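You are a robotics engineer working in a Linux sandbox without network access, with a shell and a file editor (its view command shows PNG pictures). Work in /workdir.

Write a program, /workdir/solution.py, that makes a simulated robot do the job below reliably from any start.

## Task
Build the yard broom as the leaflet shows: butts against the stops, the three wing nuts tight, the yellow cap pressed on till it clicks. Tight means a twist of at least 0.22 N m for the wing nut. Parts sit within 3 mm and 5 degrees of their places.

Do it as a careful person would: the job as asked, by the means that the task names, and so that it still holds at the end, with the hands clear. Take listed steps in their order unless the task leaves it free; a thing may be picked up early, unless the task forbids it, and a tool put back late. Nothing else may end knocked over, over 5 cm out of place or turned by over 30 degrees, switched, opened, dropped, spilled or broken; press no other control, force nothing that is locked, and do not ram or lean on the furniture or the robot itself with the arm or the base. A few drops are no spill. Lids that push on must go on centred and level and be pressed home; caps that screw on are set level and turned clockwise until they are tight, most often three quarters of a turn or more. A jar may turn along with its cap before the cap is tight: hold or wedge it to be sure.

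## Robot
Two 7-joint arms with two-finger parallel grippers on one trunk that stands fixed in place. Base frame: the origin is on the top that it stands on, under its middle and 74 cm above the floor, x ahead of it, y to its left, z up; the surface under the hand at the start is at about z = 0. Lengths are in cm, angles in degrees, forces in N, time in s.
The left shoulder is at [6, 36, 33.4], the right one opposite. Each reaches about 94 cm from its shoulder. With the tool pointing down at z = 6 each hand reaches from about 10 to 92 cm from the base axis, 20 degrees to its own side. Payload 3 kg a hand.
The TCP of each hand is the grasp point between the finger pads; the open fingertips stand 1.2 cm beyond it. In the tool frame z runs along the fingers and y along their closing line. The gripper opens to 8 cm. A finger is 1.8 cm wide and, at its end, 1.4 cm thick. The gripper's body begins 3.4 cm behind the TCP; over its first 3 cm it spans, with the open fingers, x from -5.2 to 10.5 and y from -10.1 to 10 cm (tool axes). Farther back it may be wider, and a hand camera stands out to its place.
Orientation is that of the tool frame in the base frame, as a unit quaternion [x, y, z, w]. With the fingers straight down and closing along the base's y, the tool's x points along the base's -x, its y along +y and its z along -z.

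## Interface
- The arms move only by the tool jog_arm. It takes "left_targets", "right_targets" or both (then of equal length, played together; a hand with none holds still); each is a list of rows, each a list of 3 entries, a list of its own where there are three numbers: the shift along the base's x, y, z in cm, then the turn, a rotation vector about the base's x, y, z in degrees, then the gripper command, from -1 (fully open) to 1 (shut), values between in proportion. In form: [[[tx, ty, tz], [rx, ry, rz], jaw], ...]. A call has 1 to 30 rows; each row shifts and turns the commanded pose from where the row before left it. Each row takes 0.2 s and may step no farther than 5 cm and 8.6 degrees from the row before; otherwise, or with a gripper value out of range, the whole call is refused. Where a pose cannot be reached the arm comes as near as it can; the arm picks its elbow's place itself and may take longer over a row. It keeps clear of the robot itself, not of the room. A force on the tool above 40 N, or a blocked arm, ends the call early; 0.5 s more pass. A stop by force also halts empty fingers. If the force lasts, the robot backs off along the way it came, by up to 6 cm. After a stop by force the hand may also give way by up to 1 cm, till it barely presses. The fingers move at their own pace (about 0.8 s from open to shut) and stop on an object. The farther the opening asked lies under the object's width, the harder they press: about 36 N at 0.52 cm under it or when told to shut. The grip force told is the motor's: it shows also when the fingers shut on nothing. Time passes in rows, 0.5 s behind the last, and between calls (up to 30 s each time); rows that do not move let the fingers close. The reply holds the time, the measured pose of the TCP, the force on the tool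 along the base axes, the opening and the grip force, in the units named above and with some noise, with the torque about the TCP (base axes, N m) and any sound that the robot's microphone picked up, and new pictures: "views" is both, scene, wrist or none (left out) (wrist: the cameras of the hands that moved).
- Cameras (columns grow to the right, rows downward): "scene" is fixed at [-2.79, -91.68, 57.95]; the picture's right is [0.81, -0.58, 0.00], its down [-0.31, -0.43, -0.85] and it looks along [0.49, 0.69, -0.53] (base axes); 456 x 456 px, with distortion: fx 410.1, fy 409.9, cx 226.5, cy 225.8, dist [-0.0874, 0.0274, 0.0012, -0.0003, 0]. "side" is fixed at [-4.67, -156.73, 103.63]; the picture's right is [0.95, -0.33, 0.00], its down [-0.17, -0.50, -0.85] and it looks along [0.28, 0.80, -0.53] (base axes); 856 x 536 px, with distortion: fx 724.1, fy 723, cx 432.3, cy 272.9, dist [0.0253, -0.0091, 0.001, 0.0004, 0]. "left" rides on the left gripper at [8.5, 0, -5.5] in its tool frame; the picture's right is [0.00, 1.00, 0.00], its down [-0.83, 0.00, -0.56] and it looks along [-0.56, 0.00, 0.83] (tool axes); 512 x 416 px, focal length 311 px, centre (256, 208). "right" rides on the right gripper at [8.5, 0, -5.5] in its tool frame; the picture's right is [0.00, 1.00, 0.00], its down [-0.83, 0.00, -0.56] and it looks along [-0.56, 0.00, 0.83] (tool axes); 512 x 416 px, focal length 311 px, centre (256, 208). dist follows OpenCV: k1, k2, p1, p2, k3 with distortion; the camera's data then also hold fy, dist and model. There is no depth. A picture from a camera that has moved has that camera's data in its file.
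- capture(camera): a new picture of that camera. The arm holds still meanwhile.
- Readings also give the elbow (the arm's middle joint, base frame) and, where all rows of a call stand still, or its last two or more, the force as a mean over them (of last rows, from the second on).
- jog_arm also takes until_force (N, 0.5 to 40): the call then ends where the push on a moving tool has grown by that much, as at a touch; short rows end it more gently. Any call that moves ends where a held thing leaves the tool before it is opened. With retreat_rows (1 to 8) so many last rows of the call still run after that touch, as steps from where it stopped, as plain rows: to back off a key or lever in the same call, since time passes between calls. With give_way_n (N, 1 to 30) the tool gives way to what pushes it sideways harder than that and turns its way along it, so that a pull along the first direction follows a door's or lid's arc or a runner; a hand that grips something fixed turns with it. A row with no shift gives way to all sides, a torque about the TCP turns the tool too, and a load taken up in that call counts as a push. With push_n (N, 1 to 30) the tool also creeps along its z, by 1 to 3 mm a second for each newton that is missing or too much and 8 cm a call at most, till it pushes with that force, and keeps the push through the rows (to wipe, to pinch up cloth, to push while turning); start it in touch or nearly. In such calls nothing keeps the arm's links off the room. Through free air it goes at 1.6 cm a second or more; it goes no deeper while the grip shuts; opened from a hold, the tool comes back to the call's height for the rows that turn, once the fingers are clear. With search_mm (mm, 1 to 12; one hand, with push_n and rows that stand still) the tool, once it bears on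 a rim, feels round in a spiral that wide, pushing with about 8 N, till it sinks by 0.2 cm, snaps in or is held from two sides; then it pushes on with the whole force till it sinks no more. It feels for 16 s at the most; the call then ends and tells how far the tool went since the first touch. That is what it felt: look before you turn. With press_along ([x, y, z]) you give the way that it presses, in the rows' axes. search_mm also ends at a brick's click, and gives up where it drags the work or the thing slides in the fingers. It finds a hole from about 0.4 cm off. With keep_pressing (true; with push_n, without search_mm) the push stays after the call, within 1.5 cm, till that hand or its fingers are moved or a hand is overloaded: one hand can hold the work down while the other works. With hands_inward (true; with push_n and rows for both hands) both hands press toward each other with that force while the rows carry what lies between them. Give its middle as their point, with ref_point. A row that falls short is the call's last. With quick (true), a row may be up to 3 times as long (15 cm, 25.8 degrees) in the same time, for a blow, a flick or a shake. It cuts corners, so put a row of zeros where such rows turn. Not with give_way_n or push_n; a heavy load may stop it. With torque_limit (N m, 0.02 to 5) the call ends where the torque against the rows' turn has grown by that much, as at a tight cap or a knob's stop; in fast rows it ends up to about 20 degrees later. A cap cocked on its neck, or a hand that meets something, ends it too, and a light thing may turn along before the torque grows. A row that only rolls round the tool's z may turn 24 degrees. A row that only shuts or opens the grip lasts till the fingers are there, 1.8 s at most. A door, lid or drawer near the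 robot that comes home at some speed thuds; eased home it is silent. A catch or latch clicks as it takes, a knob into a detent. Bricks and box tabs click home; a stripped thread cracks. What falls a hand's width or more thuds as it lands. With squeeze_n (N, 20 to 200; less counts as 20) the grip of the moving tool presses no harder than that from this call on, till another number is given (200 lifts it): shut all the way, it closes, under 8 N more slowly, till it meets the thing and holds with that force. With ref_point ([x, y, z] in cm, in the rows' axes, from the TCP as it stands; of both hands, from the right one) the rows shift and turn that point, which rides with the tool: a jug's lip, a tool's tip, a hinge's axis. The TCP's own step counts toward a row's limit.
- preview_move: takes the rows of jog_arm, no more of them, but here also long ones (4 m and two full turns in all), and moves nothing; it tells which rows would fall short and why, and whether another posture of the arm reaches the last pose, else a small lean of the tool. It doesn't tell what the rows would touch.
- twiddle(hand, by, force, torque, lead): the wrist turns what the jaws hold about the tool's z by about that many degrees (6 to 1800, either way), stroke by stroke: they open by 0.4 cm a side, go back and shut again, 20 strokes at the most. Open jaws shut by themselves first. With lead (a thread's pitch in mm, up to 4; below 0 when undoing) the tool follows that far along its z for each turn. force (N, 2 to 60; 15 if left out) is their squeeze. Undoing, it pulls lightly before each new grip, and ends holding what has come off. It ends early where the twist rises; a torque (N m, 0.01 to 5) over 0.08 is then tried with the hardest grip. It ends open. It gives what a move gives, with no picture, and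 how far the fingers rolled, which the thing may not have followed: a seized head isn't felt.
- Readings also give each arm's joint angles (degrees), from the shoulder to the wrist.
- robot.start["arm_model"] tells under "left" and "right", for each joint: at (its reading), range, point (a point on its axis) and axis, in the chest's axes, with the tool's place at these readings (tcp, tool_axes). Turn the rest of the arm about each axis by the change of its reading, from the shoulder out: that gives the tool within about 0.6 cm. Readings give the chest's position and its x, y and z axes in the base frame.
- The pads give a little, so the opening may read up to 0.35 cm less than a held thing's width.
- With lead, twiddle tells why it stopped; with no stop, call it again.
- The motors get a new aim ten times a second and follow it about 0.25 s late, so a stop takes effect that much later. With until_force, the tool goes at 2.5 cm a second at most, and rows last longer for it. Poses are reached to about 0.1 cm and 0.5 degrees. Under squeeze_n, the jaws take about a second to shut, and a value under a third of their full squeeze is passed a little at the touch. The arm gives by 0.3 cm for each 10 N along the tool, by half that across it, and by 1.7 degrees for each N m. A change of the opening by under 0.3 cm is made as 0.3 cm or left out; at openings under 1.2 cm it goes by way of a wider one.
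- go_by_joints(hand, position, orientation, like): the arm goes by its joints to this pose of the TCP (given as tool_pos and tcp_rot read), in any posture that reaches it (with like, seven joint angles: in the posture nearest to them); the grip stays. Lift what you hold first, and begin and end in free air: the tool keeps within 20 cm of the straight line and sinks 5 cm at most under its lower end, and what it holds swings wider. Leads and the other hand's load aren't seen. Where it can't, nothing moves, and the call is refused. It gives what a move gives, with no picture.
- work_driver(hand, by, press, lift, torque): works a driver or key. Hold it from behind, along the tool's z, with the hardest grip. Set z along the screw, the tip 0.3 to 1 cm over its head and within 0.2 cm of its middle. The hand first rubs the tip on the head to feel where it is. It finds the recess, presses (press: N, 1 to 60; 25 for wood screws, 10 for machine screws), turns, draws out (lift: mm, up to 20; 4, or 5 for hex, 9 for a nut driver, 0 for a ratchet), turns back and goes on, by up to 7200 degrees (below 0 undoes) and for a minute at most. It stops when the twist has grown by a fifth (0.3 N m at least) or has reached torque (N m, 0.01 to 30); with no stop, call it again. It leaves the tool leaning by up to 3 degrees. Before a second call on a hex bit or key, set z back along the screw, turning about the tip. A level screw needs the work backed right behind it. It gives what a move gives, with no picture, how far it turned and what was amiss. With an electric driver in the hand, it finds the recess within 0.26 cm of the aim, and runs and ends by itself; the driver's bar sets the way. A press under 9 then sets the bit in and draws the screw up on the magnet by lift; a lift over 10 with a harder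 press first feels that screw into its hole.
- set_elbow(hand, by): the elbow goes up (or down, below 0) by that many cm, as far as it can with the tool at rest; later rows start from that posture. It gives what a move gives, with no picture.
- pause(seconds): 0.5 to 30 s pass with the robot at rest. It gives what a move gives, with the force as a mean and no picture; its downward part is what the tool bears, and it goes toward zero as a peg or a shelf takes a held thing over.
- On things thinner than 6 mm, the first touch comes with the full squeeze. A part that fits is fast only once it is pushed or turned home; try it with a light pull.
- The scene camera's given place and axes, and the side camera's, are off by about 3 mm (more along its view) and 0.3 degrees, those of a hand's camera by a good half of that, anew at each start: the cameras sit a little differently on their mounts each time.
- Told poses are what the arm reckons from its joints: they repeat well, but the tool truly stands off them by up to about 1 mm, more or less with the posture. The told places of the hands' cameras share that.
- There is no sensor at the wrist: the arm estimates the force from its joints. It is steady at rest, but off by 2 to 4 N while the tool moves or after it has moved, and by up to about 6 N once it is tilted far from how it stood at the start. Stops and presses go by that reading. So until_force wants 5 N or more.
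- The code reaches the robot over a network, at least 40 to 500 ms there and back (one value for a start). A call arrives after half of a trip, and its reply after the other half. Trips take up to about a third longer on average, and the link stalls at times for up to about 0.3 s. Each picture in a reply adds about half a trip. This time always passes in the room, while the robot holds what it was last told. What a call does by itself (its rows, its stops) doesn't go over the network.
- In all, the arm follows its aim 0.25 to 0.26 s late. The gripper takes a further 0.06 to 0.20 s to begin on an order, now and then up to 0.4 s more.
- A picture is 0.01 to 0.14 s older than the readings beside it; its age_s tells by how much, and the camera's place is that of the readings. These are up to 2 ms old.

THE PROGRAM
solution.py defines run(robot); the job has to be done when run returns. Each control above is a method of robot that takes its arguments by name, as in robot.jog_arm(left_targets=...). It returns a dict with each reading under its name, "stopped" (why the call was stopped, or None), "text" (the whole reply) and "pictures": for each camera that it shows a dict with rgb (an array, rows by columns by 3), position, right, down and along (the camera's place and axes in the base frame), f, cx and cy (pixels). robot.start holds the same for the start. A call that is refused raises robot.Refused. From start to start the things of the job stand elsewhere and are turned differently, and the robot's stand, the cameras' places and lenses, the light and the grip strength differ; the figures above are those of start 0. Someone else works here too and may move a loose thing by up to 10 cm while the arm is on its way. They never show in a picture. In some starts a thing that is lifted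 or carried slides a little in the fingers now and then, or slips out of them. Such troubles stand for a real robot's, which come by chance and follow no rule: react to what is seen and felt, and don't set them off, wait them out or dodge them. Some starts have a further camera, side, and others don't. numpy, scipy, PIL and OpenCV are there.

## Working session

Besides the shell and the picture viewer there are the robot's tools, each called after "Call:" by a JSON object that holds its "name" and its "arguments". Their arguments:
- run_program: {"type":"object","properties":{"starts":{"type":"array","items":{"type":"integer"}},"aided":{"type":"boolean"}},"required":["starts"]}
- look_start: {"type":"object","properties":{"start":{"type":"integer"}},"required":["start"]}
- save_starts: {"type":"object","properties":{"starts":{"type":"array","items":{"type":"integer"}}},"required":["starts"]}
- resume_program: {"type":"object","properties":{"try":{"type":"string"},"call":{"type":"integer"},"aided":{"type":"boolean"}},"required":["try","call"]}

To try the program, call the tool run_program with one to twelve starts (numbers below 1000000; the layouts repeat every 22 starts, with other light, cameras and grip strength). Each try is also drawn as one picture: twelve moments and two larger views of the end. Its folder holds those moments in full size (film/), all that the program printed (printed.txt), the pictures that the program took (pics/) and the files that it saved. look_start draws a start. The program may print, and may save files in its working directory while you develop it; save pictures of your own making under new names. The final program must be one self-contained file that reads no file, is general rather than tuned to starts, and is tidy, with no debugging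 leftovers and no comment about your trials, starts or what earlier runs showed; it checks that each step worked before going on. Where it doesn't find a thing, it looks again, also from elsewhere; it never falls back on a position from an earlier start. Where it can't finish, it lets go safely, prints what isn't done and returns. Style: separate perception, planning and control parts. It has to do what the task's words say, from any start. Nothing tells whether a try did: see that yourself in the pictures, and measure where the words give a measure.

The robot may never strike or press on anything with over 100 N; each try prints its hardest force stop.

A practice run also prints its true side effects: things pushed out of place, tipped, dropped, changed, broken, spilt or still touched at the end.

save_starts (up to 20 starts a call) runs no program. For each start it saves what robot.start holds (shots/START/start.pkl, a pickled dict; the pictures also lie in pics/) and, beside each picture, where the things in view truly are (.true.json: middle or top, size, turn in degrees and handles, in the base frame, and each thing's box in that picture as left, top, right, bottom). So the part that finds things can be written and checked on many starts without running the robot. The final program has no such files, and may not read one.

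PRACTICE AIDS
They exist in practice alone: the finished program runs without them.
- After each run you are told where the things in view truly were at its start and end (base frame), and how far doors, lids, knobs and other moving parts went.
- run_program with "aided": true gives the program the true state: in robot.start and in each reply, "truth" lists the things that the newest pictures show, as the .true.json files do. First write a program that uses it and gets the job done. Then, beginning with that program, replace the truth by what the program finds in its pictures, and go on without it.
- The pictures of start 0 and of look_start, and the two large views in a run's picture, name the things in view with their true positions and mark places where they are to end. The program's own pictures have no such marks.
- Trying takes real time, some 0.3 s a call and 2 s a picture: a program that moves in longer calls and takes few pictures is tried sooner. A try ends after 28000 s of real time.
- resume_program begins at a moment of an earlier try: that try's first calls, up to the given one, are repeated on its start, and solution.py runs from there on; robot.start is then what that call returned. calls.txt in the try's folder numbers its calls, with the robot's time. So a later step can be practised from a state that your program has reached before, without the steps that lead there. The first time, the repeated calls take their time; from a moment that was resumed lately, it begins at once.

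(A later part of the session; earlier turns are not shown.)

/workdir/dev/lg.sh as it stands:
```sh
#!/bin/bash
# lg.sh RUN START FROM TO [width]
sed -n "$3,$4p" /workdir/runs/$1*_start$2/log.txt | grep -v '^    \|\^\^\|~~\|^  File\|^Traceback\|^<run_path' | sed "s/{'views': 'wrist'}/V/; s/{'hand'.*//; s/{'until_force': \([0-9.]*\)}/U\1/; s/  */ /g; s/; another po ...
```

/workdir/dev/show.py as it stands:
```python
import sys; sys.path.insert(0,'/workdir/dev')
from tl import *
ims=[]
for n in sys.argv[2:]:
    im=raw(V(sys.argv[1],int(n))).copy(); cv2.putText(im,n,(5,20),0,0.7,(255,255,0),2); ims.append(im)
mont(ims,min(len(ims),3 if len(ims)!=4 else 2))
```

```bash
cd /workdir && grep -n "def is_new" -A10 src/p40_plan.py; grep -n "stock wing" runs/042_start47/log.txt; bash dev/lg.sh 042 47 640 880 170 | grep -v "^ #" | cut -c1-190 | head -50;  bash dev/lg.sh 042 47 1790 1806 250 | tail -8
```

```text
617:    def is_new(self, kind, pose):
618-        """Whether a thing at this pose is none of those of its kind whose places are known."""
619-        places = [(other.middle, other.pose.p) for other in self.all(kind) if not other.lost]
620-        if kind is BUNDLE:
621-            return all(np.linalg.norm(np.cross(np.subtract(ends, pose.p), pose.R[:, 0]), axis=1).max() > 1.2
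622-                       or np.linalg.norm(ends[1] - pose.p) > 6.0 for ends in places)
623-        return all(np.linalg.norm((middle - pose(middle_of(kind)))[:2]) > 1.3 for middle, _ in places)
624-
625-    def in_the_way(self, body, margin):
626-        return Obstacles([thing for thing in self.parts if not thing.seat]).near(body, margin)
627-
64:stock wing nut (61.09,25.72,0.70 y177.5 t-0.0,90.0)
65:stock wing nut (46.93,26.80,1.50 y75.0 t-0.0,90.0)
66:stock wing nut (50.74,16.55,0.70 y-77.0 t-0.0,90.0)
width 1.95 expected 2.16
refit cover (37.27,15.42,2.80 y90.4 t0.0,0.0) -> (37.29,15.53,2.80 y90.4 t0.0,-0.0) 1.0 1.0
stud [ 0.03 -0.11 0.04] 0.82 0.73
in hand washer [ 0.04 0. -0.01] [ 0. -1.4 -0. ] 0.92 0.92
depth -0.9191859979838268
ring [ 0.07 -0.06 0.11] 1.0
== checkpoint p15 at call 442
cpu 102
NEXT washer left IN [46.41 43.72 2.8 7.18 -0. 0. ] [ 47.92 11.69 4.4 -119.61 -0. 0. ] (47.92,11.69,3.50 y-119.6 t0.0,0.0)
refit washer (46.41,43.72,1.90 y7.2 t0.0,0.0) -> (46.47,43.67,1.90 y7.2 t0.0,0.0) 0.74 0.85
width 1.95 expected 2.16
refit cover (37.29,15.53,2.80 y90.4 t0.0,0.0) -> (37.25,15.54,2.80 y90.3 t-0.0,-0.0) 1.0 1.0
stud [ 0.04 -0.12 0.03] 0.73 0.6
in hand washer [-0. 0.01 -0.05] [-0.02 -1.51 0. ] 0.86 0.96
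depth -0.898020194580659
ring [ 0.07 -0.09 0.15] 1.0
== checkpoint p16 at call 459
cpu 102
NEXT washer left IN [45.78 48.68 2.8 7.18 -0. 0. ] [ 37.23 19.74 4.4 -119.71 -0. 0. ] (37.23,19.74,3.50 y-119.7 t0.0,0.0)
refit washer (45.78,48.68,1.90 y7.2 t0.0,0.0) -> (45.79,48.61,1.90 y7.2 t0.0,0.0) 0.85 0.7
width 1.95 expected 2.16
refit cover (37.25,15.54,2.80 y90.3 t0.0,0.0) -> (37.19,15.45,2.69 y90.5 t0.3,-0.1) 0.88 0.9
stud [ 0.12 -0.07 0.05] 0.73 0.62
in hand washer [-0.03 0. -0.03] [-0.02 -1.64 -0. ] 0.92 1.0
depth -0.9168418858079157
ring [ 0.09 -0.05 0.24] 1.0
== checkpoint p17 at call 478
cpu 103
NEXT wing nut left aside [61.13 26.52 1.3 -2.46 -0. 0. ] [60.07 9.93 1.28 42.54 -0. 0. ] (60.61,9.34,0.68 y-137.5 t-0.0,90.0)
refit wing nut (61.09,25.72,0.70 y177.5 t-0.0,90.0) -> (61.13,25.81,0.70 y178.3 t-0.0,90.0) 0.75 0.77
width 1.62 expected 1.6
refit wing nut (60.61,9.34,0.70 y-137.5 t-0.0,90.0) -> (61.35,11.32,0.00 y-139.6 t0.0,0.0) -0.09 0.03
speck [59.7 17.76 1. ] [('(58.37,19.00,0.00 y169.2 t0.0,0.0)', np.float64(0.14))]
speck [66. 2.16 1. ] [('(67.19,3.36,0.00 y93.0 t0.0,0.0)', np.float64(0.34))]
speck [65.4 18.96 1. ] [('(66.55,19.15,0.70 y166.9 t-0.0,90.0)', np.float64(0.04))]
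speck [83.7 -2.04 1. ] [('(85.00,-0.74,0.00 y126.0 t0.0,0.0)', np.float64(-0.0))]
speck [51.24 16.37 1. ] [('(50.27,17.67,0.00 y146.3 t0.0,0.0)', np.float64(0.19))]
speck [47.94 23.87 1. ] [('(46.82,25.30,0.00 y96.1 t0.0,0.0)', np.float64(0.18)), ('(46.82,25.13,0.80 y97.6 t0.0,0.0)', np.float64(0.22))]
speck [49.44 25.97 1. ] [('(47.21,26.63,1.50 y87.6 t-0.0,90.0)', np.float64(0.2))]
speck [56.94 31.07 1. ] [('(56.51,31.65,0.00 y98.1 t0.0,0.0)', np.float64(0.44)), ('(56.53,31.61,0.80 y98.2 t0.0,0.0)', np.float64(0.4))]
speck [47.34 28.07 1. ] [('(46.93,26.82,1.50 y75.3 t-0.0,90.0)', np.float64(0.78)), ('(46.93,27.05,0.70 y66.5 t-0.0,90.0)', np.float64(0.52))]
speck [56.9 24.77 1. ] [('(56.86,26.18,0.00 y86.9 t0.0,0.0)', np.float64(0.1)), ('(56.88,26.13,0.80 y86.6 t0.0,0.0)', np.float64(0.13))]
speck [78.5 0.17 1. ] [('(79.80,-1.13,0.00 y42.0 t0.0,0.0)', np.float64(0.0))]
speck [84.5 -5.23 1. ] [('(84.15,-4.61,0.00 y143.1 t0.0,0.0)', np.float64(0.0))]
speck [71.6 47.57 1. ] [('(72.23,45.85,0.70 y-119.9 t-0.0,90.0)', np.float64(-0.06))]
speck [46.46 25.46 1. ] [('(46.91,26.84,1.50 y74.1 t-0.0,90.0)', np.float64(0.8)), ('(46.99,26.88,0.70 y75.2 t-0.0,90.0)', np.float64(0.58))]
speck [55.46 20.06 1. ] [('(55.90,21.26,0.70 y-21.4 t-0.0,90.0)', np.float64(0.37))]
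speck [48.16 11.16 3.7 ] [('(49.04,10.72,0.70 y-135.4 t-0.0,90.0)', np.float64(0.32)), ('(49.15,11.05,4.10 y-90.3 t-0.0,90.0)', np.float64(0.25)), ('(48.71,10.93,4.75 y-1
speck [75.56 48.26 1. ] [('(76.20,46.65,0.70 y-119.6 t-0.0,90.0)', np.float64(-0.03))]
speck [80.36 47.36 1. ] [('(79.01,46.66,0.00 y10.8 t0.0,0.0)', np.float64(0.07))]
 #1638 3343.2 R20 [ 26.62 -60.43 42. ] [-50.2 0. -0.1] F[0.8 1.7 0.2] Mz-0.03 w8.0 e-20 
 #1639 3345.8 go_by_joints R0 [ 26.57 -60.44 41.99] [-50.3 0.1 -0.2] F[-1.2 0.1 1.1] Mz-0.12 w8.0 e3 
 #1641 3349.7 L13 [51.15 29.57 8.92] [ 30. -20.1 0.2] F[-2.3 1.6 -0.8] Mz0.02 w8.0 e8 
 #1642 3351.5 go_by_joints L0 [51.18 29.57 8.98] [ 30. -20.1 0.2] F[-2.4 2. -0.8] Mz0.03 w8.0 e1 
 #1643 3352.4 L1 [51.16 29.58 8.96] [ 30. -20.1 0.2] F[-2.5 2.1 -0.9] Mz0.03 w8.0 e1 V 
speck [46.06 26.43 1. ] [('(46.65,26.57,1.85 y88.7 t-0.0,61.0)', np.float64(0.29)), ('(47.32,26.64,0.00 y138.1 t0.0,0.0)', np.float64(0.21))]
 #1645 3358.5 L8 [63.58 45.99 11.99] [ 63.4 -20. 0. ] F[-1.4 2.4 -1. ] Mz0.17 w8.0 e-1 stopped in row 8 (left hand): the force on the tool passed its limit at 40 N (the readings are from after the stop); the commanded pose is now the measured one
TROUBLE the left arm was held up: stopped in row 8 (left hand): the force on the tool passed its limit at 40 N (the readings are from after the stop); the commanded pose is now the measured one
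```

```bash
cd /workdir && n=$(grep -n "^NEXT wing nut left aside" runs/042_start47/log.txt | head -1 | cut -d: -f1); bash dev/lg.sh 042 47 $n $((n+26)) 130; ls runs/042_start47/v04[89]*.pkl runs/042_start47/v050*.pkl | sed 's#runs/042_start47/##g' | tr '\n' ' '
```

```text
NEXT wing nut left aside [61.13 26.52 1.3 -2.46 -0. 0. ] [60.07 9.93 1.28 42.54 -0. 0. ] (60.61,9.34,0.68 y-137.5 t-0.0,90.0)
 #480 884.5 go_by_joints L0 [37.07 19.58 12. ] [-120. 0.1 0.1] F[-0.7 0.9 -0.2] Mz-0.02 w3.45 e-0 
 #481 888.7 L17 [60.88 26.5 8.33] [-2.1 -0.1 -0.1] F[-2.3 1.9 -1.2] Mz-0.01 w3.05 e-4 
 #482 889.7 L1 [60.85 26.5 8.33] [-2.2 -0.1 -0.1] F[-2.3 2. -1.1] Mz0.0 w3.05 e-4 V 
refit wing nut (61.09,25.72,0.70 y177.5 t-0.0,90.0) -> (61.13,25.81,0.70 y178.3 t-0.0,90.0) 0.75 0.77
 #483 892.5 L2 [61.04 26.65 4.33] [-1.7 -0.1 -0.1] F[-0.2 0.4 0.7] Mz-0.14 w3.05 e-4 
 #484 894.3 L5 [60.92 26.62 4.29] [-1.7 0.3 0.1] F[-0.5 0.7 -1.6] Mz0.02 w3.05 e-4 
 #485 896.9 L9 [60.93 26.66 1.25] [-1.7 0.3 0.1] F[-0.4 1.1 -0.9] Mz-0.01 w3.05 e-4 U8.0 
 #486 898.0 L1 [60.94 26.65 1.27] [-1.8 0.5 0.1] F[-0.4 0.9 -0.6] Mz-0.01 w1.62 e-4 
width 1.62 expected 1.6
 #487 899.6 L4 [60.83 26.65 8.25] [-1.7 0.3 0.1] F[-1.2 1.1 -1.6] Mz-0.05 w1.62 e-4 
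 #489 902.3 L8 [59.91 9.91 8.25] [42.6 -0.3 -0. ] F[-0.4 1.1 -0.6] Mz-0.07 w1.62 e-6 
 #490 903.6 L3 [59.92 10.02 2.76] [42.5 0.3 0. ] F[-0.4 -0.6 -0.2] Mz-0.04 w1.62 e-6 
 #491 905.8 L7 [59.88 10.04 1.35] [42.5 0.3 0. ] F[-0.8 0.6 -0.8] Mz0.02 w1.62 e-6 U6.0 
 #492 906.9 L1 [59.88 10.03 1.33] [42.5 0.3 0. ] F[-0.8 0.6 -1. ] Mz0.0 w3.02 e-6 
 #493 908.5 L4 [59.92 9.98 8.31] [42.5 0.3 0. ] F[-1.3 -0.1 -1.3] Mz-0.13 w3.02 e-6 
 #494 909.5 L1 [59.93 9.99 8.29] [42.5 0.3 0. ] F[-1.3 0. -1.4] Mz-0.13 w3.02 e-6 V 
refit wing nut (60.61,9.34,0.70 y-137.5 t-0.0,90.0) -> (61.35,11.32,0.00 y-139.6 t0.0,0.0) -0.09 0.03
 #496 914.4 L8 [65.94 10.35 15.94] [ 2.2 -20.2 0.2] F[-2.6 -0.3 -1.9] Mz-0.2 w8.0 e-3 
 #497 915.4 L1 [65.94 10.33 15.96] [ 2.4 -20.2 0.2] F[-2.5 -0.3 -1.8] Mz-0.18 w8.0 e-3 V 
 #499 917.8 L5 [65.59 18.08 8.86] [ 2.5 -20.2 0.1] F[-1.5 0.1 -1.8] Mz-0.15 w8.0 e-3 
 #500 918.8 L1 [65.6 18.05 8.89] [ 2.4 -20.2 0.2] F[-1.5 0.1 -1.8] Mz-0.13 w8.0 e-3 V 
speck [59.7 17.76 1. ] [('(58.37,19.00,0.00 y169.2 t0.0,0.0)', np.float64(0.14))]
 #502 924.3 L16 [65.04 -3.81 8.88] [-97.8 -19.8 -0.5] F[-0.6 -0.3 0.2] Mz-0.09 w8.0 e-0 
 #503 925.3 L1 [65.04 -3.8 8.89] [-97.6 -19.8 -0.4] F[-0.6 -0.4 0.3] Mz-0.07 w8.0 e-0 V 
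speck [66. 2.16 1. ] [('(67.19,3.36,0.00 y93.0 t0.0,0.0)', np.float64(0.34))]
 #505 930.7 L13 [59.03 18.75 8.91] [-177.6 -20. 0.2] F[-1.2 1. -0.8] Mz0.15 w8.0 e3 
v0482.pkl v0494.pkl v0497.pkl v0500.pkl v0503.pkl v0506.pkl 
```

```bash
cd /workdir && python3 dev/show.py 042_start47 482 494 497 500 503 506; ls runs/042_start47/film | head -20
```

```text
00_0s.png
01_84s.png
02_174s.png
03_336s.png
04_520s.png
05_883s.png
06_1090s.png
07_1496s.png
08_1842s.png
09_2517s.png
10_2941s.png
11_3368s.png
```

View /workdir/tmp/m.png

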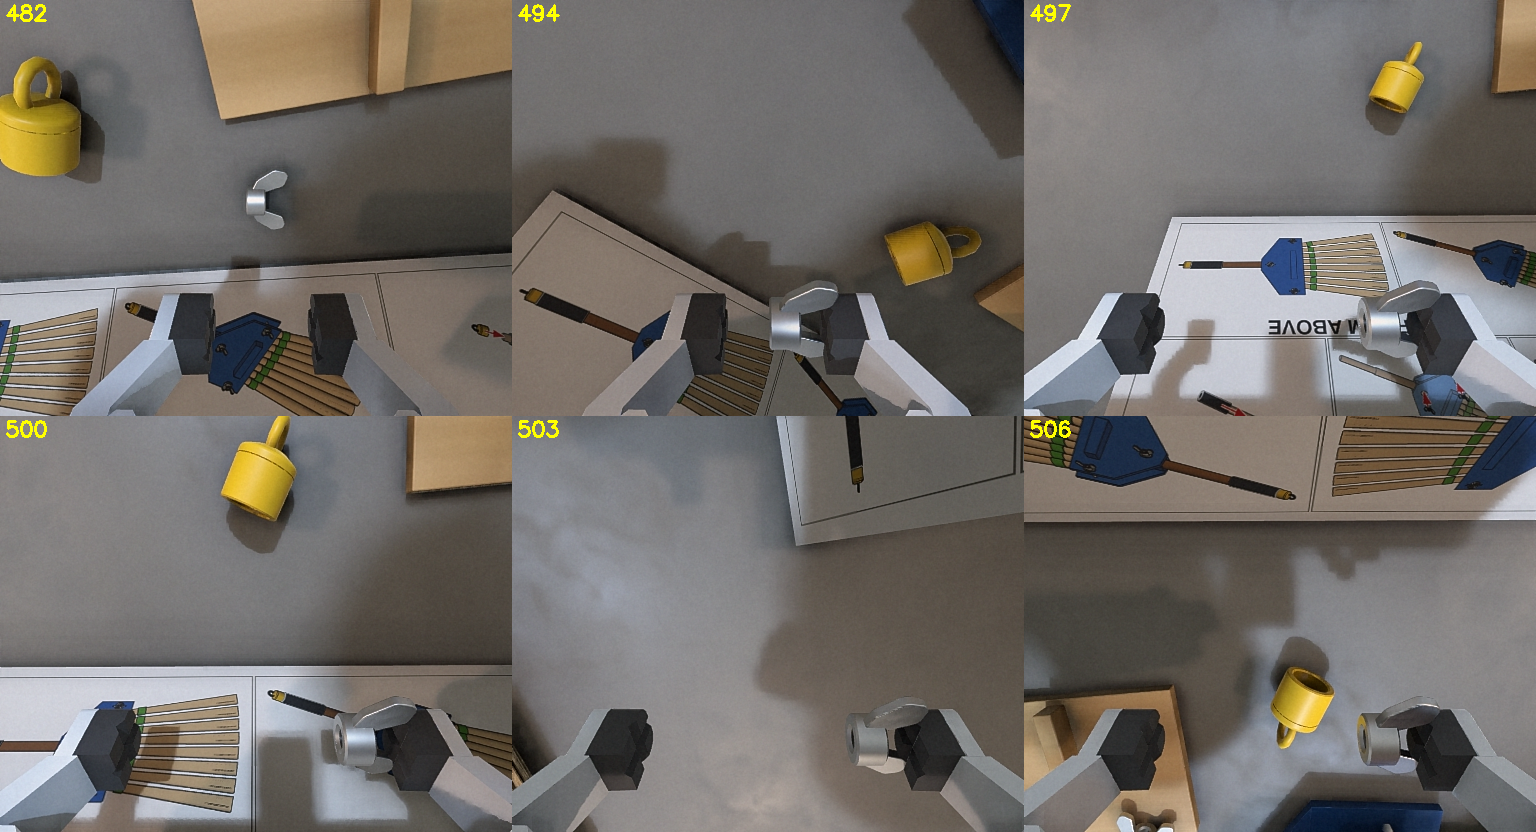

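```bash
cd /workdir && grep -n "NUT\|BOSS\|WING" src/p00*.py src/p10*.py | head -20; grep -n "^def nut_shape" -A22 src/p10*.py; grep -n "^def nut_grasps" -A32 src/p40*.py; grep -n "^NUT = " -A4 src/p40*.py; grep -n "^class Grasp" -A14 src/p40*.py; grep -h "^NEXT wing nut" runs/04[02]_*/log.txt runs/039_*/log.txt | awk '{print $5}' | sort | uniq -c
```

```text
src/p10_shapes.py:27:BOSS_RADIUS, BOSS_HEIGHT, WING_HALF, NUT_DIP = 0.7, 0.9, 0.14, 29.0
src/p10_shapes.py:28:WING = np.array([(0.7, 0.3), (1.12, 0.5), (1.7, 1.3), (1.65, 1.7), (1.45, 1.9), (1.2, 1.88), (0.87, 1.74),
src/p10_shapes.py:183:    top = BOSS_HEIGHT * EZ
src/p10_shapes.py:184:    edges = flanks((0, 0, 0), top, BOSS_RADIUS, BOSS_RADIUS, eye, 4, "any")
src/p10_shapes.py:185:    edges.append(rod_end((0, 0, 0), -EZ, BOSS_RADIUS, eye, 8, "any"))
src/p10_shapes.py:187:        edges += [arc(top, BOSS_RADIUS, 20, "any"), arc(top, 0.36, 12, "any")]
src/p10_shapes.py:189:        edges.append(rod_end(top, EZ, BOSS_RADIUS, eye, 6, "any", 45))
src/p10_shapes.py:191:        for (xa, za), (xb, zb) in zip(WING, WING[1:]):
src/p10_shapes.py:194:            for y in (WING_HALF, -WING_HALF) if rim_shows else (np.copysign(WING_HALF, eye[1]),):
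182:def nut_shape(eye):
183-    top = BOSS_HEIGHT * EZ
184-    edges = flanks((0, 0, 0), top, BOSS_RADIUS, BOSS_RADIUS, eye, 4, "any")
185-    edges.append(rod_end((0, 0, 0), -EZ, BOSS_RADIUS, eye, 8, "any"))
186-    if unit(eye)[2] > 0.4:
187-        edges += [arc(top, BOSS_RADIUS, 20, "any"), arc(top, 0.36, 12, "any")]
188-    else:
189-        edges.append(rod_end(top, EZ, BOSS_RADIUS, eye, 6, "any", 45))
190-    for side in (1, -1):
191-        for (xa, za), (xb, zb) in zip(WING, WING[1:]):
192-            count = max(1, int(np.hypot(xb - xa, zb - za) / 0.16))
193-            rim_shows = unit(eye) @ unit((side * (zb - za), 0, xa - xb)) > 0.45
194-            for y in (WING_HALF, -WING_HALF) if rim_shows else (np.copysign(WING_HALF, eye[1]),):
195-                edges.append(line((side * xa, y, za), (side * xb, y, zb), count, "any", 0.5 / count))
196-    return edges
197-
198-
199-def leaflet_shape(eye):
200-    foot, up = LEAFLET_HALF * EY, 12.0 * (turn(-LEAFLET_LEAN * EY) @ EX)
201-    return [line(foot, -foot, 40, "light"), line(-foot, up - foot, 14, "light"),
202-            line(up + foot, foot, 14, "light")]
203-
204-
338:def nut_grasps(pose):
339-    """An upright nut is taken by its boss; a lying one by its wing tips, so as to be stood up or, if it dips, laid flat.
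340-
341-    One that is hemmed in is taken higher up: by its wings, or by the ends of its boss.
342-    """
343-    if is_upright(pose, 2):
344-        return (leaning(0, 0.15, [0], 2 * BOSS_RADIUS, 2.8, 0, True, -6.0)
345-                + leaning(0, BOSS_HEIGHT + 0.1, (0, -15, 15), 2 * WING_HALF, 1.6, LAST_RESORT))
346-    thread, dips = heading(pose.R[:, 2]), pose.R[2, 2] < -0.25
347-    floor, span = pose(BOSS_HEIGHT * EZ)[2] - BOSS_RADIUS * np.hypot(*pose.R[:2, 2]), 2 * WING[:, 0].max()
348-
349-    def grasp(along, tips, yaw, pitch, *more, put):
350-        spot = pose(along * EZ) * (1, 1, 0) + (floor + tips + lowest_corner(pitch)) * EZ
351-        return Grasp(pose.inv() @ tool_pose(spot, thread + yaw, pitch), *more, put=put, touch=dips and tips < 0.2)
352-
353-    tippings = (((180, 0, -NUT_DIP), (0, 0, NUT_DIP), (180, 15, 15 - NUT_DIP), (0, -15, NUT_DIP - 15)) if dips
354-                else ((180, 20, -48), (0, -40, 28)))
355-    return ([grasp(1.45 + 0.012 * abs(pitch), 0.08, yaw, pitch, span, 4.6, LAST_RESORT * dips, put=put) for yaw, pitch, put in tippings]
356-            + [grasp(1.45, 0.08, yaw + askew, 0, span, 4.6, LAST_RESORT + 3 * dips + abs(askew) / 2, put=0)
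357-               for askew in (0, -18, 18) for yaw in (0, 180)]
358-            + [grasp(0.8, 0.1, yaw, pitch, 1.6, 3.0, LAST_RESORT + 4 + abs(pitch) / 6, put=pitch)
359-               for yaw in (90, -90) for pitch in (0, -18, 18)]
360-            + [grasp(BOSS_HEIGHT / 2, 0.92, yaw, pitch, BOSS_HEIGHT, 2.2, LAST_RESORT + 14 + abs(pitch) / 6, put=pitch)
361-               for yaw in (90, -90) for pitch in (0, -12, 12)])
362-
363-
364-def is_level(pose):
365-    return pose.R[2, 2] > np.cos(np.radians(5.0))
366-
367-
368-def rests_level(height):
369-    """A function that tells how a thing comes to rest on the table when let go at a pose."""
370-    return lambda pose: Pose.flat(*pose.p[:2], height, pose.yaw)
424:NUT = Kind("wing nut", [Solid((-0.6, -0.6, 0), (0.6, 0.6, BOSS_HEIGHT)), Solid((-1.5, 0, 1.0), (1.5, 0, 1.7), 0.2)],
425-           nut_shape, fit_nut, nut_grasps, nut_rest, on_studs())
426-GRIP = Kind("grip", [rod(0, GRIP_LENGTH, GRIP_RADIUS)], grip_shape, find_grips, grip_grasps,
427-            tube_rest(GRIP_RADIUS), on_handle(HANDLE_STEP))
428-CAP = Kind("cap", [Solid((0.7, -0.7, -0.7), (1.6, 0.7, 0.7), 0.7), rod(2.3, CAP_LENGTH, 0.9)],
     49 IN
     86 aside
```

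```bash
cd /workdir && bash dev/lg.sh 042 51 1150 1250 170 | grep -v "^ #" | cut -c1-190 | tail -22; echo; bash dev/lg.sh 042 50 1130 1290 170 | grep -v "^ #" | cut -c1-190 | head -30
```

```text
refit wing nut (64.70,28.56,0.70 y-51.6 t-0.0,90.0) -> (64.51,27.09,0.70 y-101.7 t0.0,-90.0) 0.07 0.37
speck [66.01 23.45 1. ] [('(65.83,22.12,0.00 y81.6 t0.0,0.0)', np.float64(0.26))]
speck [58.21 26.45 1. ] [('(56.93,26.79,0.00 y177.2 t0.0,0.0)', np.float64(0.16)), ('(56.94,26.78,0.80 y-2.6 t0.0,0.0)', np.float64(0.15))]
speck [64.51 21.35 1. ] [('(63.18,21.86,0.00 y72.1 t0.0,0.0)', np.float64(0.1))]
speck [58.51 21.05 1. ] [('(57.73,20.08,0.00 y94.6 t0.0,0.0)', np.float64(0.01)), ('(57.44,21.37,0.80 y79.1 t0.0,0.0)', np.float64(0.0))]
speck [54.01 27.05 1. ] [('(52.73,27.15,0.00 y2.9 t0.0,0.0)', np.float64(0.26)), ('(52.72,27.15,0.80 y3.1 t0.0,0.0)', np.float64(0.24))]
speck [77.41 24.05 1. ] [('(79.22,22.29,0.70 y-120.3 t-0.0,90.0)', np.float64(0.08))]
speck [79.81 27.05 1. ] [('(81.11,25.75,0.00 y54.0 t0.0,0.0)', np.float64(-0.0))]
speck [84.01 23.75 1. ] [('(82.71,22.45,0.00 y0.0 t0.0,0.0)', np.float64(0.0))]
speck [70.27 27.35 1. ] [('(69.14,27.07,0.70 y98.8 t-0.0,90.0)', np.float64(0.68))]
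found wing nut (69.14,27.07,0.70 y98.8 t-0.0,90.0)
NEXT wing nut left aside [ 69.93 27.2 1.52 -81.19 18. -0. ] [ 69.94 27.92 1.5 -36.19 18. 0. ] (69.47,27.27,0.68 y143.8 t-0.0,90.0)
refit wing nut (69.14,27.07,0.70 y98.8 t-0.0,90.0) -> (69.24,27.19,1.05 y94.5 t-0.0,61.0) 0.49 0.43
TROUBLE the wing nut does not lie as it did
TROUBLE the wing nut cannot be moved

== checkpoint p21 at call 868
cpu 114
NEXT wing nut right aside [ 49.46 0.21 2.08 123.36 -0. 0. ] [ 59.7 -9.54 1.28 123.36 -0. 0. ] (60.49,-10.75,0.70 y-146.6 t-0.0,90.0)
refit wing nut (50.25,-1.00,1.50 y-146.6 t-0.0,90.0) -> (50.24,-1.06,1.50 y-148.1 t-0.0,90.0) 0.63 0.84
width 3.38 expected 3.4
refit wing nut (60.49,-10.75,0.70 y-146.6 t-0.0,90.0) -> (60.20,-10.18,0.00 y-163.4 t0.0,0.0) 0.46 0.54
NEXT wing nut left IN [ 60.2 -10.18 1.35 16.6 -0. 0. ] [ 38.28 -2.05 4.85 -83.29 -0. 0. ] (38.28,-2.05,3.50 y96.7 t0.0,0.0)
refit wing nut (60.20,-10.18,0.00 y-163.4 t0.0,0.0) -> (60.54,-10.35,1.05 y-142.2 t-0.0,61.0) 0.59 0.73
TROUBLE the wing nut does not lie as it did
NEXT wing nut left aside [ 59.66 -9.22 1.47 -52.18 15. 0. ] [ 57.91 -9.89 1.74 -52.18 -14. -0. ] (58.55,-10.71,0.68 y-142.2 t0.0,90.0)
refit wing nut (60.54,-10.35,1.05 y-142.2 t-0.0,61.0) -> (60.42,-10.33,1.05 y-145.2 t-0.0,61.0) 0.72 0.74
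width 3.35 expected 3.4
refit wing nut (58.55,-10.71,0.70 y-142.2 t-0.0,90.0) -> (58.71,-10.58,0.70 y-137.9 t-0.0,90.0) 0.68 0.76
NEXT wing nut right aside [ 57.57 -9.32 1.52 -47.91 20. 0. ] [ 52.44 -36.14 2.18 -17.91 -48. 0. ] (52.32,-36.10,0.30 y-107.9 t-0.0,22.0)
refit wing nut (58.71,-10.58,0.70 y-137.9 t-0.0,90.0) -> (59.21,-7.83,0.70 y-164.7 t0.0,-90.0) -0.17 0.1
TROUBLE the wing nut is not where it was
speck [55.83 -5.85 1. ] [('(56.52,-4.48,0.00 y77.7 t0.0,0.0)', np.float64(0.23)), ('(56.51,-4.46,0.80 y77.7 t0.0,0.0)', np.float64(0.16))]
speck [62.73 -7.95 1. ] [('(63.32,-8.40,0.70 y-134.2 t-0.0,90.0)', np.float64(0.78))]
found wing nut (63.32,-8.40,0.70 y-134.2 t-0.0,90.0)
NEXT wing nut left aside [ 62.11 -7.22 1.52 -44.24 20. 0. ] [ 52.4 27.78 2.18 -29.24 -48. 0. ] (52.29,27.84,0.30 y-119.2 t-0.0,22.0)
```

```bash
cd /workdir && n=$(grep -n "^NEXT wing nut" runs/042_start51/log.txt | tail -3 | head -1 | cut -d: -f1); bash dev/lg.sh 042 51 $n 1156 130 | grep -v go_by | tail -42; ls runs/042_start51/v08[4-9]*.pkl runs/042_start51/v09*.pkl| sed 's#runs/042_start51/##g' | tr '\n' ' '
```

```text
 #846 1221.9 L12 [21.55 -3.2 4.99] [156.3 -0.1 -0.1] F[ 1.4 2.2 -0.7] Mz0.05 w1.35 e12 {'torque_limit': 0.35} 
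 #847 1225.5 L9 [21.6 -3.23 4.99] [-23.5 -0. 0.1] F[-0.6 0.1 0.1] Mz0.05 w4.65 e3 
 #848 1226.3 L1 [21.47 -3.15 5.11] [-23.5 -0.2 -0.4] F[ 0.1 0.7 -0.7] Mz0.03 w4.65 e3 
 #849 1227.8 L5 [21.66 -3.17 5.11] [-23.7 -0. 0.1] F[0.2 0.6 0.8] Mz0.12 w4.65 e3 
 #850 1229.4 L5 [21.52 -3.18 5.04] [-23.7 -0. 0.1] F[ 2.3 0.3 -0.8] Mz0.34 w4.65 e3 
 #851 1230.5 L1 [21.52 -3.18 5.05] [-23.7 -0. 0.1] F[ 2.4 0.5 -0.6] Mz0.31 w1.35 e3 
 #852 1233.5 L12 [21.5 -3.19 4.99] [156.5 -0.1 -0. ] F[ 2.3 0.3 -1.7] Mz0.03 w1.35 e12 {'torque_limit': 0.35} 
 #853 1236.3 L9 [21.58 -3.19 4.99] [-23.1 0.2 0.2] F[1.8 1.5 0.1] Mz0.1 w4.65 e3 
 #854 1237.0 L1 [21.48 -3.15 5.08] [-23.5 0.1 -0.3] F[0. 1.9 0.3] Mz0.03 w4.65 e3 
 #855 1238.6 L5 [21.62 -3.24 5.06] [-23. 0.2 0.2] F[ 2. 0.4 -0.2] Mz0.07 w4.65 e3 
 #856 1240.2 L5 [21.52 -3.21 5.02] [-23. -0.3 0.3] F[1.3 1.4 0.3] Mz0.12 w4.65 e3 
 #857 1241.3 L1 [21.54 -3.12 5.01] [-23. -0.4 -0.1] F[2. 2.3 1.6] Mz0.16 w1.35 e3 
 #858 1245.0 L12 [21.5 -3.13 5.03] [156.5 -0.5 0. ] F[ 0.8 0.8 -0.7] Mz0.04 w1.35 e12 {'torque_limit': 0.35} 
 #859 1247.0 L1 [21.5 -3.17 5.04] [156.5 -0.5 0. ] F[ 0.6 0.2 -0.5] Mz0.09 w4.65 e12 
 #860 1248.3 L4 [21.51 -3.18 12.03] [156.5 -0.2 -0. ] F[ 2.3 0.4 -1.2] Mz-0.08 w4.65 e7 
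== checkpoint p21 at call 860
cpu 108
NEXT wing nut left aside [61.05 22.25 1.3 23.44 -0. 0. ] [ 64.08 28.06 1.28 -51.56 -0. 0. ] (64.70,28.56,0.68 y-51.6 t-0.0,90.0)
 #863 1254.9 L3 [24.28 -1.41 11.75] [172.4 -0. 0.3] F[ 0. 0.6 -0.1] Mz0.05 w3.05 e0 
 #864 1256.0 L3 [28.25 1.24 11.35] [-164.5 -0.1 -0.1] F[ 0.3 0.9 -0.8] Mz0.12 w3.05 e0 
 #865 1257.2 L3 [32.45 3.9 11.07] [-141.2 0. -0.3] F[1.6 1. 1.9] Mz0.08 w3.05 e-0 
 #866 1258.3 L3 [36.51 6.43 10.55] [-117.3 -0.4 0.1] F[ 2.4 -0.5 1.3] Mz0.13 w3.05 e-1 
 #867 1259.5 L3 [40.59 9.16 10.22] [-93.8 0. -0.2] F[0. 0.5 0. ] Mz0.0 w3.05 e-1 
 #868 1260.7 L3 [44.71 11.84 9.83] [-70.6 -0.2 -0.1] F[ 1. -0.1 0.3] Mz0.02 w3.05 e-2 
 #869 1261.8 L3 [48.77 14.42 9.48] [-46.8 -0.1 0.3] F[-0.1 -0.1 -0.6] Mz0.09 w3.05 e-4 
 #871 1264.7 L3 [52.92 17.09 9.09] [-23.4 -0.2 -0. ] F[1. 0.3 0.4] Mz0.0 w3.05 e-1 
 #872 1265.8 L3 [57. 19.81 8.63] [ 0.3 0.1 -0.3] F[-0.3 -1.1 0.1] Mz0.07 w3.05 e-2 
 #873 1267.0 L3 [61.07 22.27 8.33] [23.5 -0.2 0.3] F[0.8 1.3 0.6] Mz0.13 w3.05 e-3 
 #874 1267.8 L1 [61.02 22.42 8.32] [22.8 0.1 -0.2] F[0.2 0.2 0.2] Mz0.21 w3.05 e-3 
 #875 1268.5 L1 [61.04 22.44 8.33] [22.8 0.1 -0.2] F[0.2 0.2 0.2] Mz0.22 w3.05 e-3 V 
refit wing nut (60.74,22.99,0.70 y23.4 t-0.0,90.0) -> (60.71,23.00,0.70 y24.6 t-0.0,90.0) 0.79 0.86
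 #876 1271.0 L2 [61.08 22.39 4.3 ] [24.8 -0.1 0.2] F[1.8 1.7 2. ] Mz0.06 w3.05 e-4 
 #877 1273.4 L9 [61.04 22.42 1.28] [24.7 -0.1 0.1] F[ 1.1 -2.1 2.1] Mz0.26 w3.05 e-4 U8.0 
 #878 1274.5 L1 [61.04 22.42 1.27] [24.7 -0.1 0.1] F[ 1.5 -2.2 1.3] Mz0.25 w1.65 e-4 
width 1.65 expected 1.6
 #879 1275.9 L4 [61.04 22.43 8.31] [24.7 -0.1 0.1] F[ 1.1 -1.5 0.9] Mz-0.1 w1.65 e-3 
 #881 1277.1 L3 [61.73 23.56 8.25] [ 9.5 0.1 -0. ] F[ 1. 0. -1.1] Mz0.06 w1.65 e-3 
 #882 1278.4 L3 [62.56 25.37 8.34] [-13.6 -0. 0.2] F[ 2.5 -1.2 0.2] Mz0.13 w1.65 e-2 
 #883 1279.5 L3 [63.5 27.02 8.27] [-36. -0.2 -0.1] F[ 0.2 1. -0.4] Mz0.09 w1.65 e-0 
 #884 1280.7 L3 [64.1 28.25 8.26] [-52. 0.3 -0. ] F[ 1.3 0.1 -1.2] Mz-0.06 w1.65 e0 
 #885 1281.8 L3 [64.18 28.28 2.81] [-51.4 0.3 -0. ] F[ 1.3 0.7 -0.3] Mz0.2 w1.65 e0 
 #886 1284.0 L8 [64.16 28.25 1.27] [-51.4 0.3 -0. ] F[ 1.4 0.4 -0.9] Mz0.06 w1.65 e0 U6.0 
v0875.pkl v0889.pkl v0893.pkl v0903.pkl v0907.pkl v0911.pkl v0915.pkl v0919.pkl v0924.pkl v0927.pkl v0930.pkl v0936.pkl v0941.pkl v0950.pkl 
```

```bash
cd /workdir && python3 dev/show.py 042_start51 875 889 893 941; python3 - <<'E'
import cv2
im=cv2.imread('/workdir/tmp/m.png'); cv2.imwrite('/workdir/tmp/m.png',cv2.resize(im,None,fx=0.8,fy=0.8,interpolation=cv2.INTER_AREA))
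E
# outcome of axial grasps in all runs
grep -h -B6 -A2 "expected 1.6$" runs/0[34]*_start*/log.txt | grep -v "^  #" | grep -A1 "expected 1.6$" | grep -v "^--" | cut -c1-140 | head -30; grep -c "expected 1.6$" runs/0[34]*_start*/log.txt | grep -v ":0"
```

```text
width 1.61 expected 1.6
width 1.59 expected 1.6
width 1.66 expected 1.6
width 1.61 expected 1.6
width 1.62 expected 1.6
width 1.62 expected 1.6
width 1.65 expected 1.6
width 1.62 expected 1.6
width 1.6 expected 1.6
width 1.6 expected 1.6
width 1.65 expected 1.6
width 1.66 expected 1.6
runs/033_start3/log.txt:2
runs/036_start25/log.txt:1
runs/038_start3/log.txt:1
runs/040_start35/log.txt:1
runs/040_start41/log.txt:1
runs/040_start44/log.txt:1
runs/042_start47/log.txt:1
runs/042_start48/log.txt:2
runs/042_start51/log.txt:1
runs/042_start52/log.txt:1
```

View /workdir/tmp/m.png

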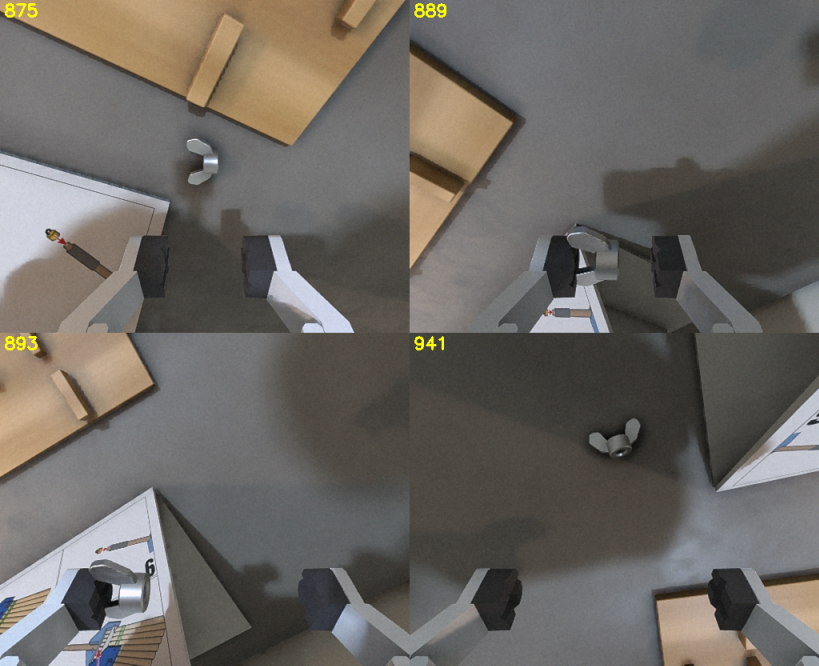

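```bash
cd /workdir && bash dev/lg.sh 042 48 998 1135 150 | grep -v "go_by\|^ROLL" | sed 's/ Mz[^ ]*//; s/ e-\?[0-9]*//' | awk 'NR<=36 || NR>=98' | cut -c1-150
```

```text
 #739 1504.9 L1 [41.54 18.86 26.03] [-62.3 -20.3 -0.2] F[ 0.4 0.8 -0.9] w8.0 V 
refit cover (38.07,15.27,2.80 y84.8 t0.0,0.0) -> (37.89,15.23,2.74 y85.0 t0.2,-0.1) 0.99 1.0
ASKEW -1.3348484961026372
 #741 1509.8 L17 [26.41 60.59 41.87] [49.8 0.3 -0.1] F[ 1. -0.5 -0.9] w8.0 
 #743 1516.7 R26 [36.02 1.59 22.01] [144.3 0.1 -0.1] F[ 2.4 0.2 -2.5] w3.8 
 #745 1521.1 R6 [37.54 11.45 11.76] [175.4 -0. 0. ] F[ 1. 0.9 -2.9] w3.8 
 #746 1522.1 R1 [37.54 11.41 11.78] [175.3 0. -0.1] F[ 1. 0.9 -2.8] w3.8 V 
refit cover (37.89,15.23,2.80 y85.0 t0.0,0.0) -> (37.67,15.22,2.71 y85.0 t0.3,0.0) 0.97 1.0
 #747 1523.5 R2 [37.34 11.36 7.76] [174.7 0. -0.1] F[ 3.2 -0.1 -2.2] w3.8 
 #748 1526.1 R9 [37.33 11.34 4.63] [174.7 0. -0.1] F[ 2.6 0.7 -2.4] w3.8 U8.0 
 #749 1527.6 R1 [37.34 11.35 4.58] [174.7 0. -0.1] F[ 2.6 0.5 -2.8] w1.98 
width 1.98xpected 2.0
 #751 1533.6 L21 [40.67 45.16 9.2 ] [-96.2 -0.2 0.1] F[-0.3 0.7 0.3] w3.62 
 #753 1536.8 L1 [40.65 45.15 9.15] [-96.2 -0.3 0.2] F[ 0.9 -0.1 -0.1] w3.62 V 
refit handle (37.69,16.32,1.65 y83.7 t0.0,0.0) -> (38.00,16.21,1.34 y84.5 t-0.4,0.0) 0.94 1.0
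 #754 1538.4 L2 [40.67 45.13 4.79] [-95.6 0.3 -0.2] F[ 0.4 -0.7 0.6] w3.62 
 #755 1541.0 L9 [40.69 45.13 1.7 ] [-95.6 0.3 -0.2] F[ 0.3 0.3 -0.4] w3.62 U8.0 
 #756 1542.5 L1 [40.68 45.13 1.7 ] [-95.5 0.3 -0.2] F[ 0.5 0.3 -0.4] w1.88 
width 1.88xpected 2.0
 #757 1544.3 L5 [40.07 45.22 1.7 ] [-94.8 0.3 -0.1] F[ 2.4 -1. -0.1] w1.88 U15 
 #758 1545.6 L2 [40.07 45.22 1.7 ] [-94.9 0.3 -0.1] F[ 2.4 -0.6 0. ] w1.88 
 #759 1546.6 L1 [40.07 45.22 1.7 ] [-94.9 0.3 -0.1] F[ 2.4 -0.6 -0.1] w1.88 
 #760 1547.9 L1 [40.06 45.22 1.69] [-95.4 0.3 -0.1] F[ 1. 0.3 -0.3] w3.08 
 #761 1549.5 L4 [40.04 45.18 8.64] [-95.4 0.2 -0.2] F[ 0.2 -1.2 -1.8] w3.08 
 #762 1550.6 R1 [37.37 11.33 4.58] [174.7 0. -0.1] F[ 2.6 0.5 -2.4] w1.98 
 #763 1552.2 R1 [37.37 11.33 4.57] [174.7 0. -0.1] F[ 2.8 0.4 -2.5] w3.17 
 #764 1553.9 R4 [37.38 11.32 11.57] [174.7 0. -0.1] F[ 1.8 0.4 -2. ] w3.17 
 #766 1560.6 R26 [ 28.47 -48.19 38.02] [-11.2 0.1 -0.2] F[ 2. 1.7 -2.2] w3.17 
 #767 1562.6 R6 [ 26.56 -60.53 42.06] [-49.9 -0. 0. ] F[ 2.6 1.8 -2.6] w3.17 
 #769 1566.3 L9 [41.76 19.22 25.94] [-55.6 -19.8 -0.2] F[0.8 1.3 0. ] w8.0 
 #770 1567.3 L1 [41.76 19.23 25.94] [-55.5 -19.7 -0.2] F[0.8 1.4 0. ] w8.0 V 
refit cover (37.67,15.22,2.80 y85.0 t0.0,0.0) -> (37.93,15.24,2.75 y85.0 t0.2,-0.1) 0.98 1.0
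ASKEW 1.2481792766366198
 #772 1571.9 L16 [26.37 60.55 42.03] [50.2 -0.2 -0.1] F[ 0.8 0.1 -0.3] w8.0 
 #774 1578.8 R26 [36.04 1.62 22.03] [143.9 -0. 0.1] F[ 2.8 -0.4 -2.2] w3.77 
 #775 1580.8 R6 [37.6 11.29 11.78] [174.7 -0. 0. ] F[ 2.8 0.9 -1.6] w3.77 
 #838 1700.3 L9 [39.89 45.27 1.81] [-94.6 0.2 0. ] F[-0.2 -0.9 -0.8] w6.0 U8.0 
 #839 preview ['right'] ['row 7, 8 (row 7: meet the other arm; short by 1.9 cm and 27.0 degrees; no clear posture reaches the last pose from here; it 
 #840 preview ['right'] ['row 6, 7 (row 6: meet the other arm; short by 3.6 cm and 8.0 degrees; no clear posture reaches the last pose from here; it d
 #841 preview ['right'] ['row 6, 7, 8 (row 6: meet the other arm; short by 0.5 cm and 16.0 degrees; no clear posture reaches the last pose from here; 
 #842 preview ['right'] ['row 7, 8 (row 7: meet the other arm; short by 2.7 cm and 18.0 degrees; no clear posture reaches the last pose from here; it 
 #843 preview ['right'] ['row 6, 7, 8 (row 6: meet the other arm; short by 0.4 cm and 11.0 degrees; no clear posture reaches the last pose from here; 
 #844 preview ['right'] ['row 7, 8 (row 7: meet the other arm; short by 1.8 cm and 26.0 degrees; no clear posture reaches the last pose from here; it 
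 #845 preview ['right'] ['row 4, 5, 6, 7, 8 (row 4: meet the other arm; short by 1.2 cm and 1.0 degrees; no clear posture reaches the last pose from h
 #846 preview ['right'] ['row 6, 7 (row 6: meet the other arm; short by 3.0 cm and 7.0 degrees; no clear posture reaches the last pose from here; it d
 #847 preview ['right'] ['row 4, 5, 6, 7 (row 4: meet the other arm; short by 1.2 cm and 1.0 degrees; no clear posture reaches the last pose from here
 #848 preview ['right'] ['row 6, 7 (row 6: meet the other arm; short by 2.2 cm and 15.0 degrees; no clear posture reaches the last pose from here; it 
 #849 preview ['right'] ['row 4, 5, 6, 7 (row 4: meet the other arm; short by 1.9 cm and 2.0 degrees; no clear posture reaches the last pose from here
 #850 preview ['right'] ['row 5, 6 (row 5: meet the other arm; short by 2.9 cm and 12.0 degrees; no clear posture reaches the last pose from here; it 
 #851 preview ['right'] ['row 5, 6 (row 5: meet the other arm; short by 3.1 cm and 5.0 degrees; no clear posture reaches the last pose from here; it d
 #852 preview ['right'] ['row 6, 7 (row 6: meet the other arm; short by 3.1 cm and 20.0 degrees; no clear posture reaches the last pose from here; it 
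 #853 preview ['right'] ['row 6, 7 (row 6: meet the other arm; short by 3.5 cm and 40.0 degrees; no clear posture reaches the last pose from here; it 
 #854 preview ['right'] ['row 6, 7 (row 6: meet the other arm; short by 2.8 cm and 22.0 degrees; no clear posture reaches the last pose from here; it 
 #856 1714.1 R26 [30.92 16.84 13.82] [125.9 -0. -0.2] F[ 1.2 1.1 -1. ] w4.58 
 #858 1719.8 R10 [32.17 17.89 10.82] [-165.5 -0.1 0. ] F[ 2.6 0.6 -1.9] w4.58 
 #859 1720.8 R1 [32.15 17.87 10.75] [-165.5 0. 0.1] F[ 2.4 0.5 -2.1] w4.58 V 
refit cover (37.86,15.25,2.80 y84.9 t0.0,0.0) -> (37.64,15.20,2.67 y84.9 t0.3,0.2) 0.98 1.0
stud [ 0.11 -0.01 0.18] 0.86 0.72
 #860 preview ['right'] ['row 2, 3 (row 2: meet the other arm; short by 1.2 cm and 1.0 degrees;AP)']
 #861 preview ['right'] ['row 2, 3, 4 (row 2: meet the other arm; short by 2.1 cm and 1.0 degrees;AP)']
 #862 preview ['right'] ['row 3 (row 3: meet the other arm; short by 0.4 cm and 0.0 degrees;AP)']
 #863 preview ['right'] ['row 3, 4, 5 (row 3: meet the other arm; short by 1.2 cm and 1.0 degrees;AP)']
 #864 preview ['right'] ['row 2, 3, 4 (row 2: meet the other arm; short by 1.8 cm and 1.0 degrees;AP)']
 #865 preview ['right'] ['row 3 (row 3: meet the other arm; short by 1.0 cm and 0.0 degrees;AP)']
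 #866 preview ['right'] ['row 4 (row 4: meet the other arm; short by 0.4 cm and 0.0 degrees;AP)']
 #867 preview ['right'] ['row 3, 4 (row 3: meet the other arm; short by 0.8 cm and 0.0 degrees;AP)']
TROUBLE the right hand has no clear way
```

```bash
cd /workdir && grep -n "def steadying" -A42 src/p40_plan.py; grep -n "def swing_handle" -A10 src/p40_plan.py;  grep -n "def set_site" -A10 src/p40_plan.py; grep -n "def correct" -A8 src/p40_plan.py; grep -n "^def shaft_shape" -A6 src/p10*.py
```

```text
532:    def steadying(self, kind):
533-        """The arm and the grasp by which the broom can be held: by the cover's knob, the end of the handle, or the grip."""
534-        arm, fixed = self.team()[kind is COVER], Obstacles(self.fixtures)
535-        grasps = (kind.grasps(self.site) if kind is not HANDLE else
536-                  [Grasp(tool_pose((x, 0, FINGERTIP - 0.65), yaw), 2 * SPIGOT_RADIUS, 3.6) for x in (29, 26, 23) for yaw in (180, 0)])
537-        for grasp in grasps:
538-            if self.allows(arm, self.site @ kind.seats[0] @ grasp.tool, grasp.opening, fixed):
539-                return arm, grasp._replace(peek=0.0)
540-        self.refused.clear()
541-        raise Trouble(f"the broom cannot be held by its {kind.name}")
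542-
543-    def straddling(self):
544-        """The arm and the grasp whose fingers stand either side of the handle, as far apart as there is room."""
545-        (arm, grasp), handle = self.steadying(HANDLE), self.one(HANDLE)
546-        roomy = (opening for opening in (6.0, 4.8) if self.allows(arm, handle.pose @ grasp.tool, opening, self.obstacles(handle)))
547-        return arm, grasp._replace(opening=next(roomy, grasp.opening))
548-
549-    def swing_handle(self, angle):
550-        """The handle, with all that is on it, has been seen at this angle to the head."""
551-        swung = Pose.flat(*STUDS[2], angle) @ Pose(-STUDS[2])
552-        for thing in self.fitted(HANDLE) + self.fitted(GRIP) + self.fitted(CAP):
553-            self.correct(thing, self.site @ swung @ thing.kind.seats[0])
554-
555-    def seat_at(self, kind, pose):
556-        """The free seat, if any, into which a thing at this pose has fallen when its turn had come."""
557-        earlier = STEPS[:[step[0] for step in STEPS].index(kind)]
558-        if kind in (SHELL, GRIP, CAP) or any(self.loose(step[0]) for step in earlier):
559-            return None
560-        return next((seat for seat in self.free_seats(kind) if lies_at(kind, pose, self.site @ seat)), None)
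561-
562-    def turners(self, seat):
563-        """The arms that can give a nut in this seat half a turn at a stroke, the one with most ease first."""
564-        fixed, spot = Obstacles(self.fixtures), self.site(seat.p + NUT_GRIP * EZ)
565-        arms = [arm for arm in self.arms if all(self.allows(arm, tool_pose(spot, arm.mid_yaw(spot) + yaw), WING_CLEARANCE, fixed)
566-                                                for yaw in range(-90, 91, 30))]
567-        return sorted(arms, key=lambda arm: -min(arm.comfort(spot), 5.0))
568-
569-    def team_comforts(self, axes, origins):
570-        """Per arm at the handle's end and per pose of the shell: how well within reach the work of both arms lies."""
571-        ends = [np.min([arm.comfort(axes @ (x * EX) + origins) for x in (27, 34, 41)], axis=0) + 1.5 for arm in self.arms]
572-        heads = [np.min([arm.comfort(axes @ stud + origins) for stud in STUDS], axis=0) + 1.0 for arm in self.arms]
573-        return np.minimum(ends, heads[::-1])
574-
549:    def swing_handle(self, angle):
550-        """The handle, with all that is on it, has been seen at this angle to the head."""
551-        swung = Pose.flat(*STUDS[2], angle) @ Pose(-STUDS[2])
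552-        for thing in self.fitted(HANDLE) + self.fitted(GRIP) + self.fitted(CAP):
553-            self.correct(thing, self.site @ swung @ thing.kind.seats[0])
554-
555-    def seat_at(self, kind, pose):
556-        """The free seat, if any, into which a thing at this pose has fallen when its turn had come."""
557-        earlier = STEPS[:[step[0] for step in STEPS].index(kind)]
558-        if kind in (SHELL, GRIP, CAP) or any(self.loose(step[0]) for step in earlier):
559-            return None
586:    def set_site(self, pose):
587-        """The shell is to lie here, or lies here with all that is fitted to it."""
588-        self.site = pose
589-        for thing in self.parts:
590-            if thing.seat:
591-                thing.pose = pose @ thing.seat
592-
593-    def correct(self, thing, pose):
594-        """A part of the broom has been seen at this pose; from now on it moves with the broom from there."""
595-        thing.pose, thing.seat = pose, self.site.inv() @ pose
596-
593:    def correct(self, thing, pose):
594-        """A part of the broom has been seen at this pose; from now on it moves with the broom from there."""
595-        thing.pose, thing.seat = pose, self.site.inv() @ pose
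596-
597-    def floor(self, spot):
598-        """The height of what a small thing at this spot would lie on."""
599-        plates = ((self.one(TRAY), rectangle(*TRAY_HALF), TRAY_TOP), (self.one(COVER), OUTLINE, COVER_THICK))
600-        tops = [thing.pose.p[2] + top for thing, outline, top in plates if within(outline, thing.pose.inv()(spot))]
601-        if self.fitted(BUNDLE) and Obstacles(self.fitted(BUNDLE)).clearances(np.array([spot]))[0] < 0.5:
155:def shaft_shape(eye):
156-    """The part of the handle that shows between the cover and the grip."""
157-    return flanks(7.0 * EX, HANDLE_STEP * EX, HANDLE_RADIUS, HANDLE_RADIUS, eye, 30, "warm")
158-
159-
160-def spigot_shape(eye):
161-    """The end of the handle, which the grip leaves bare."""
```

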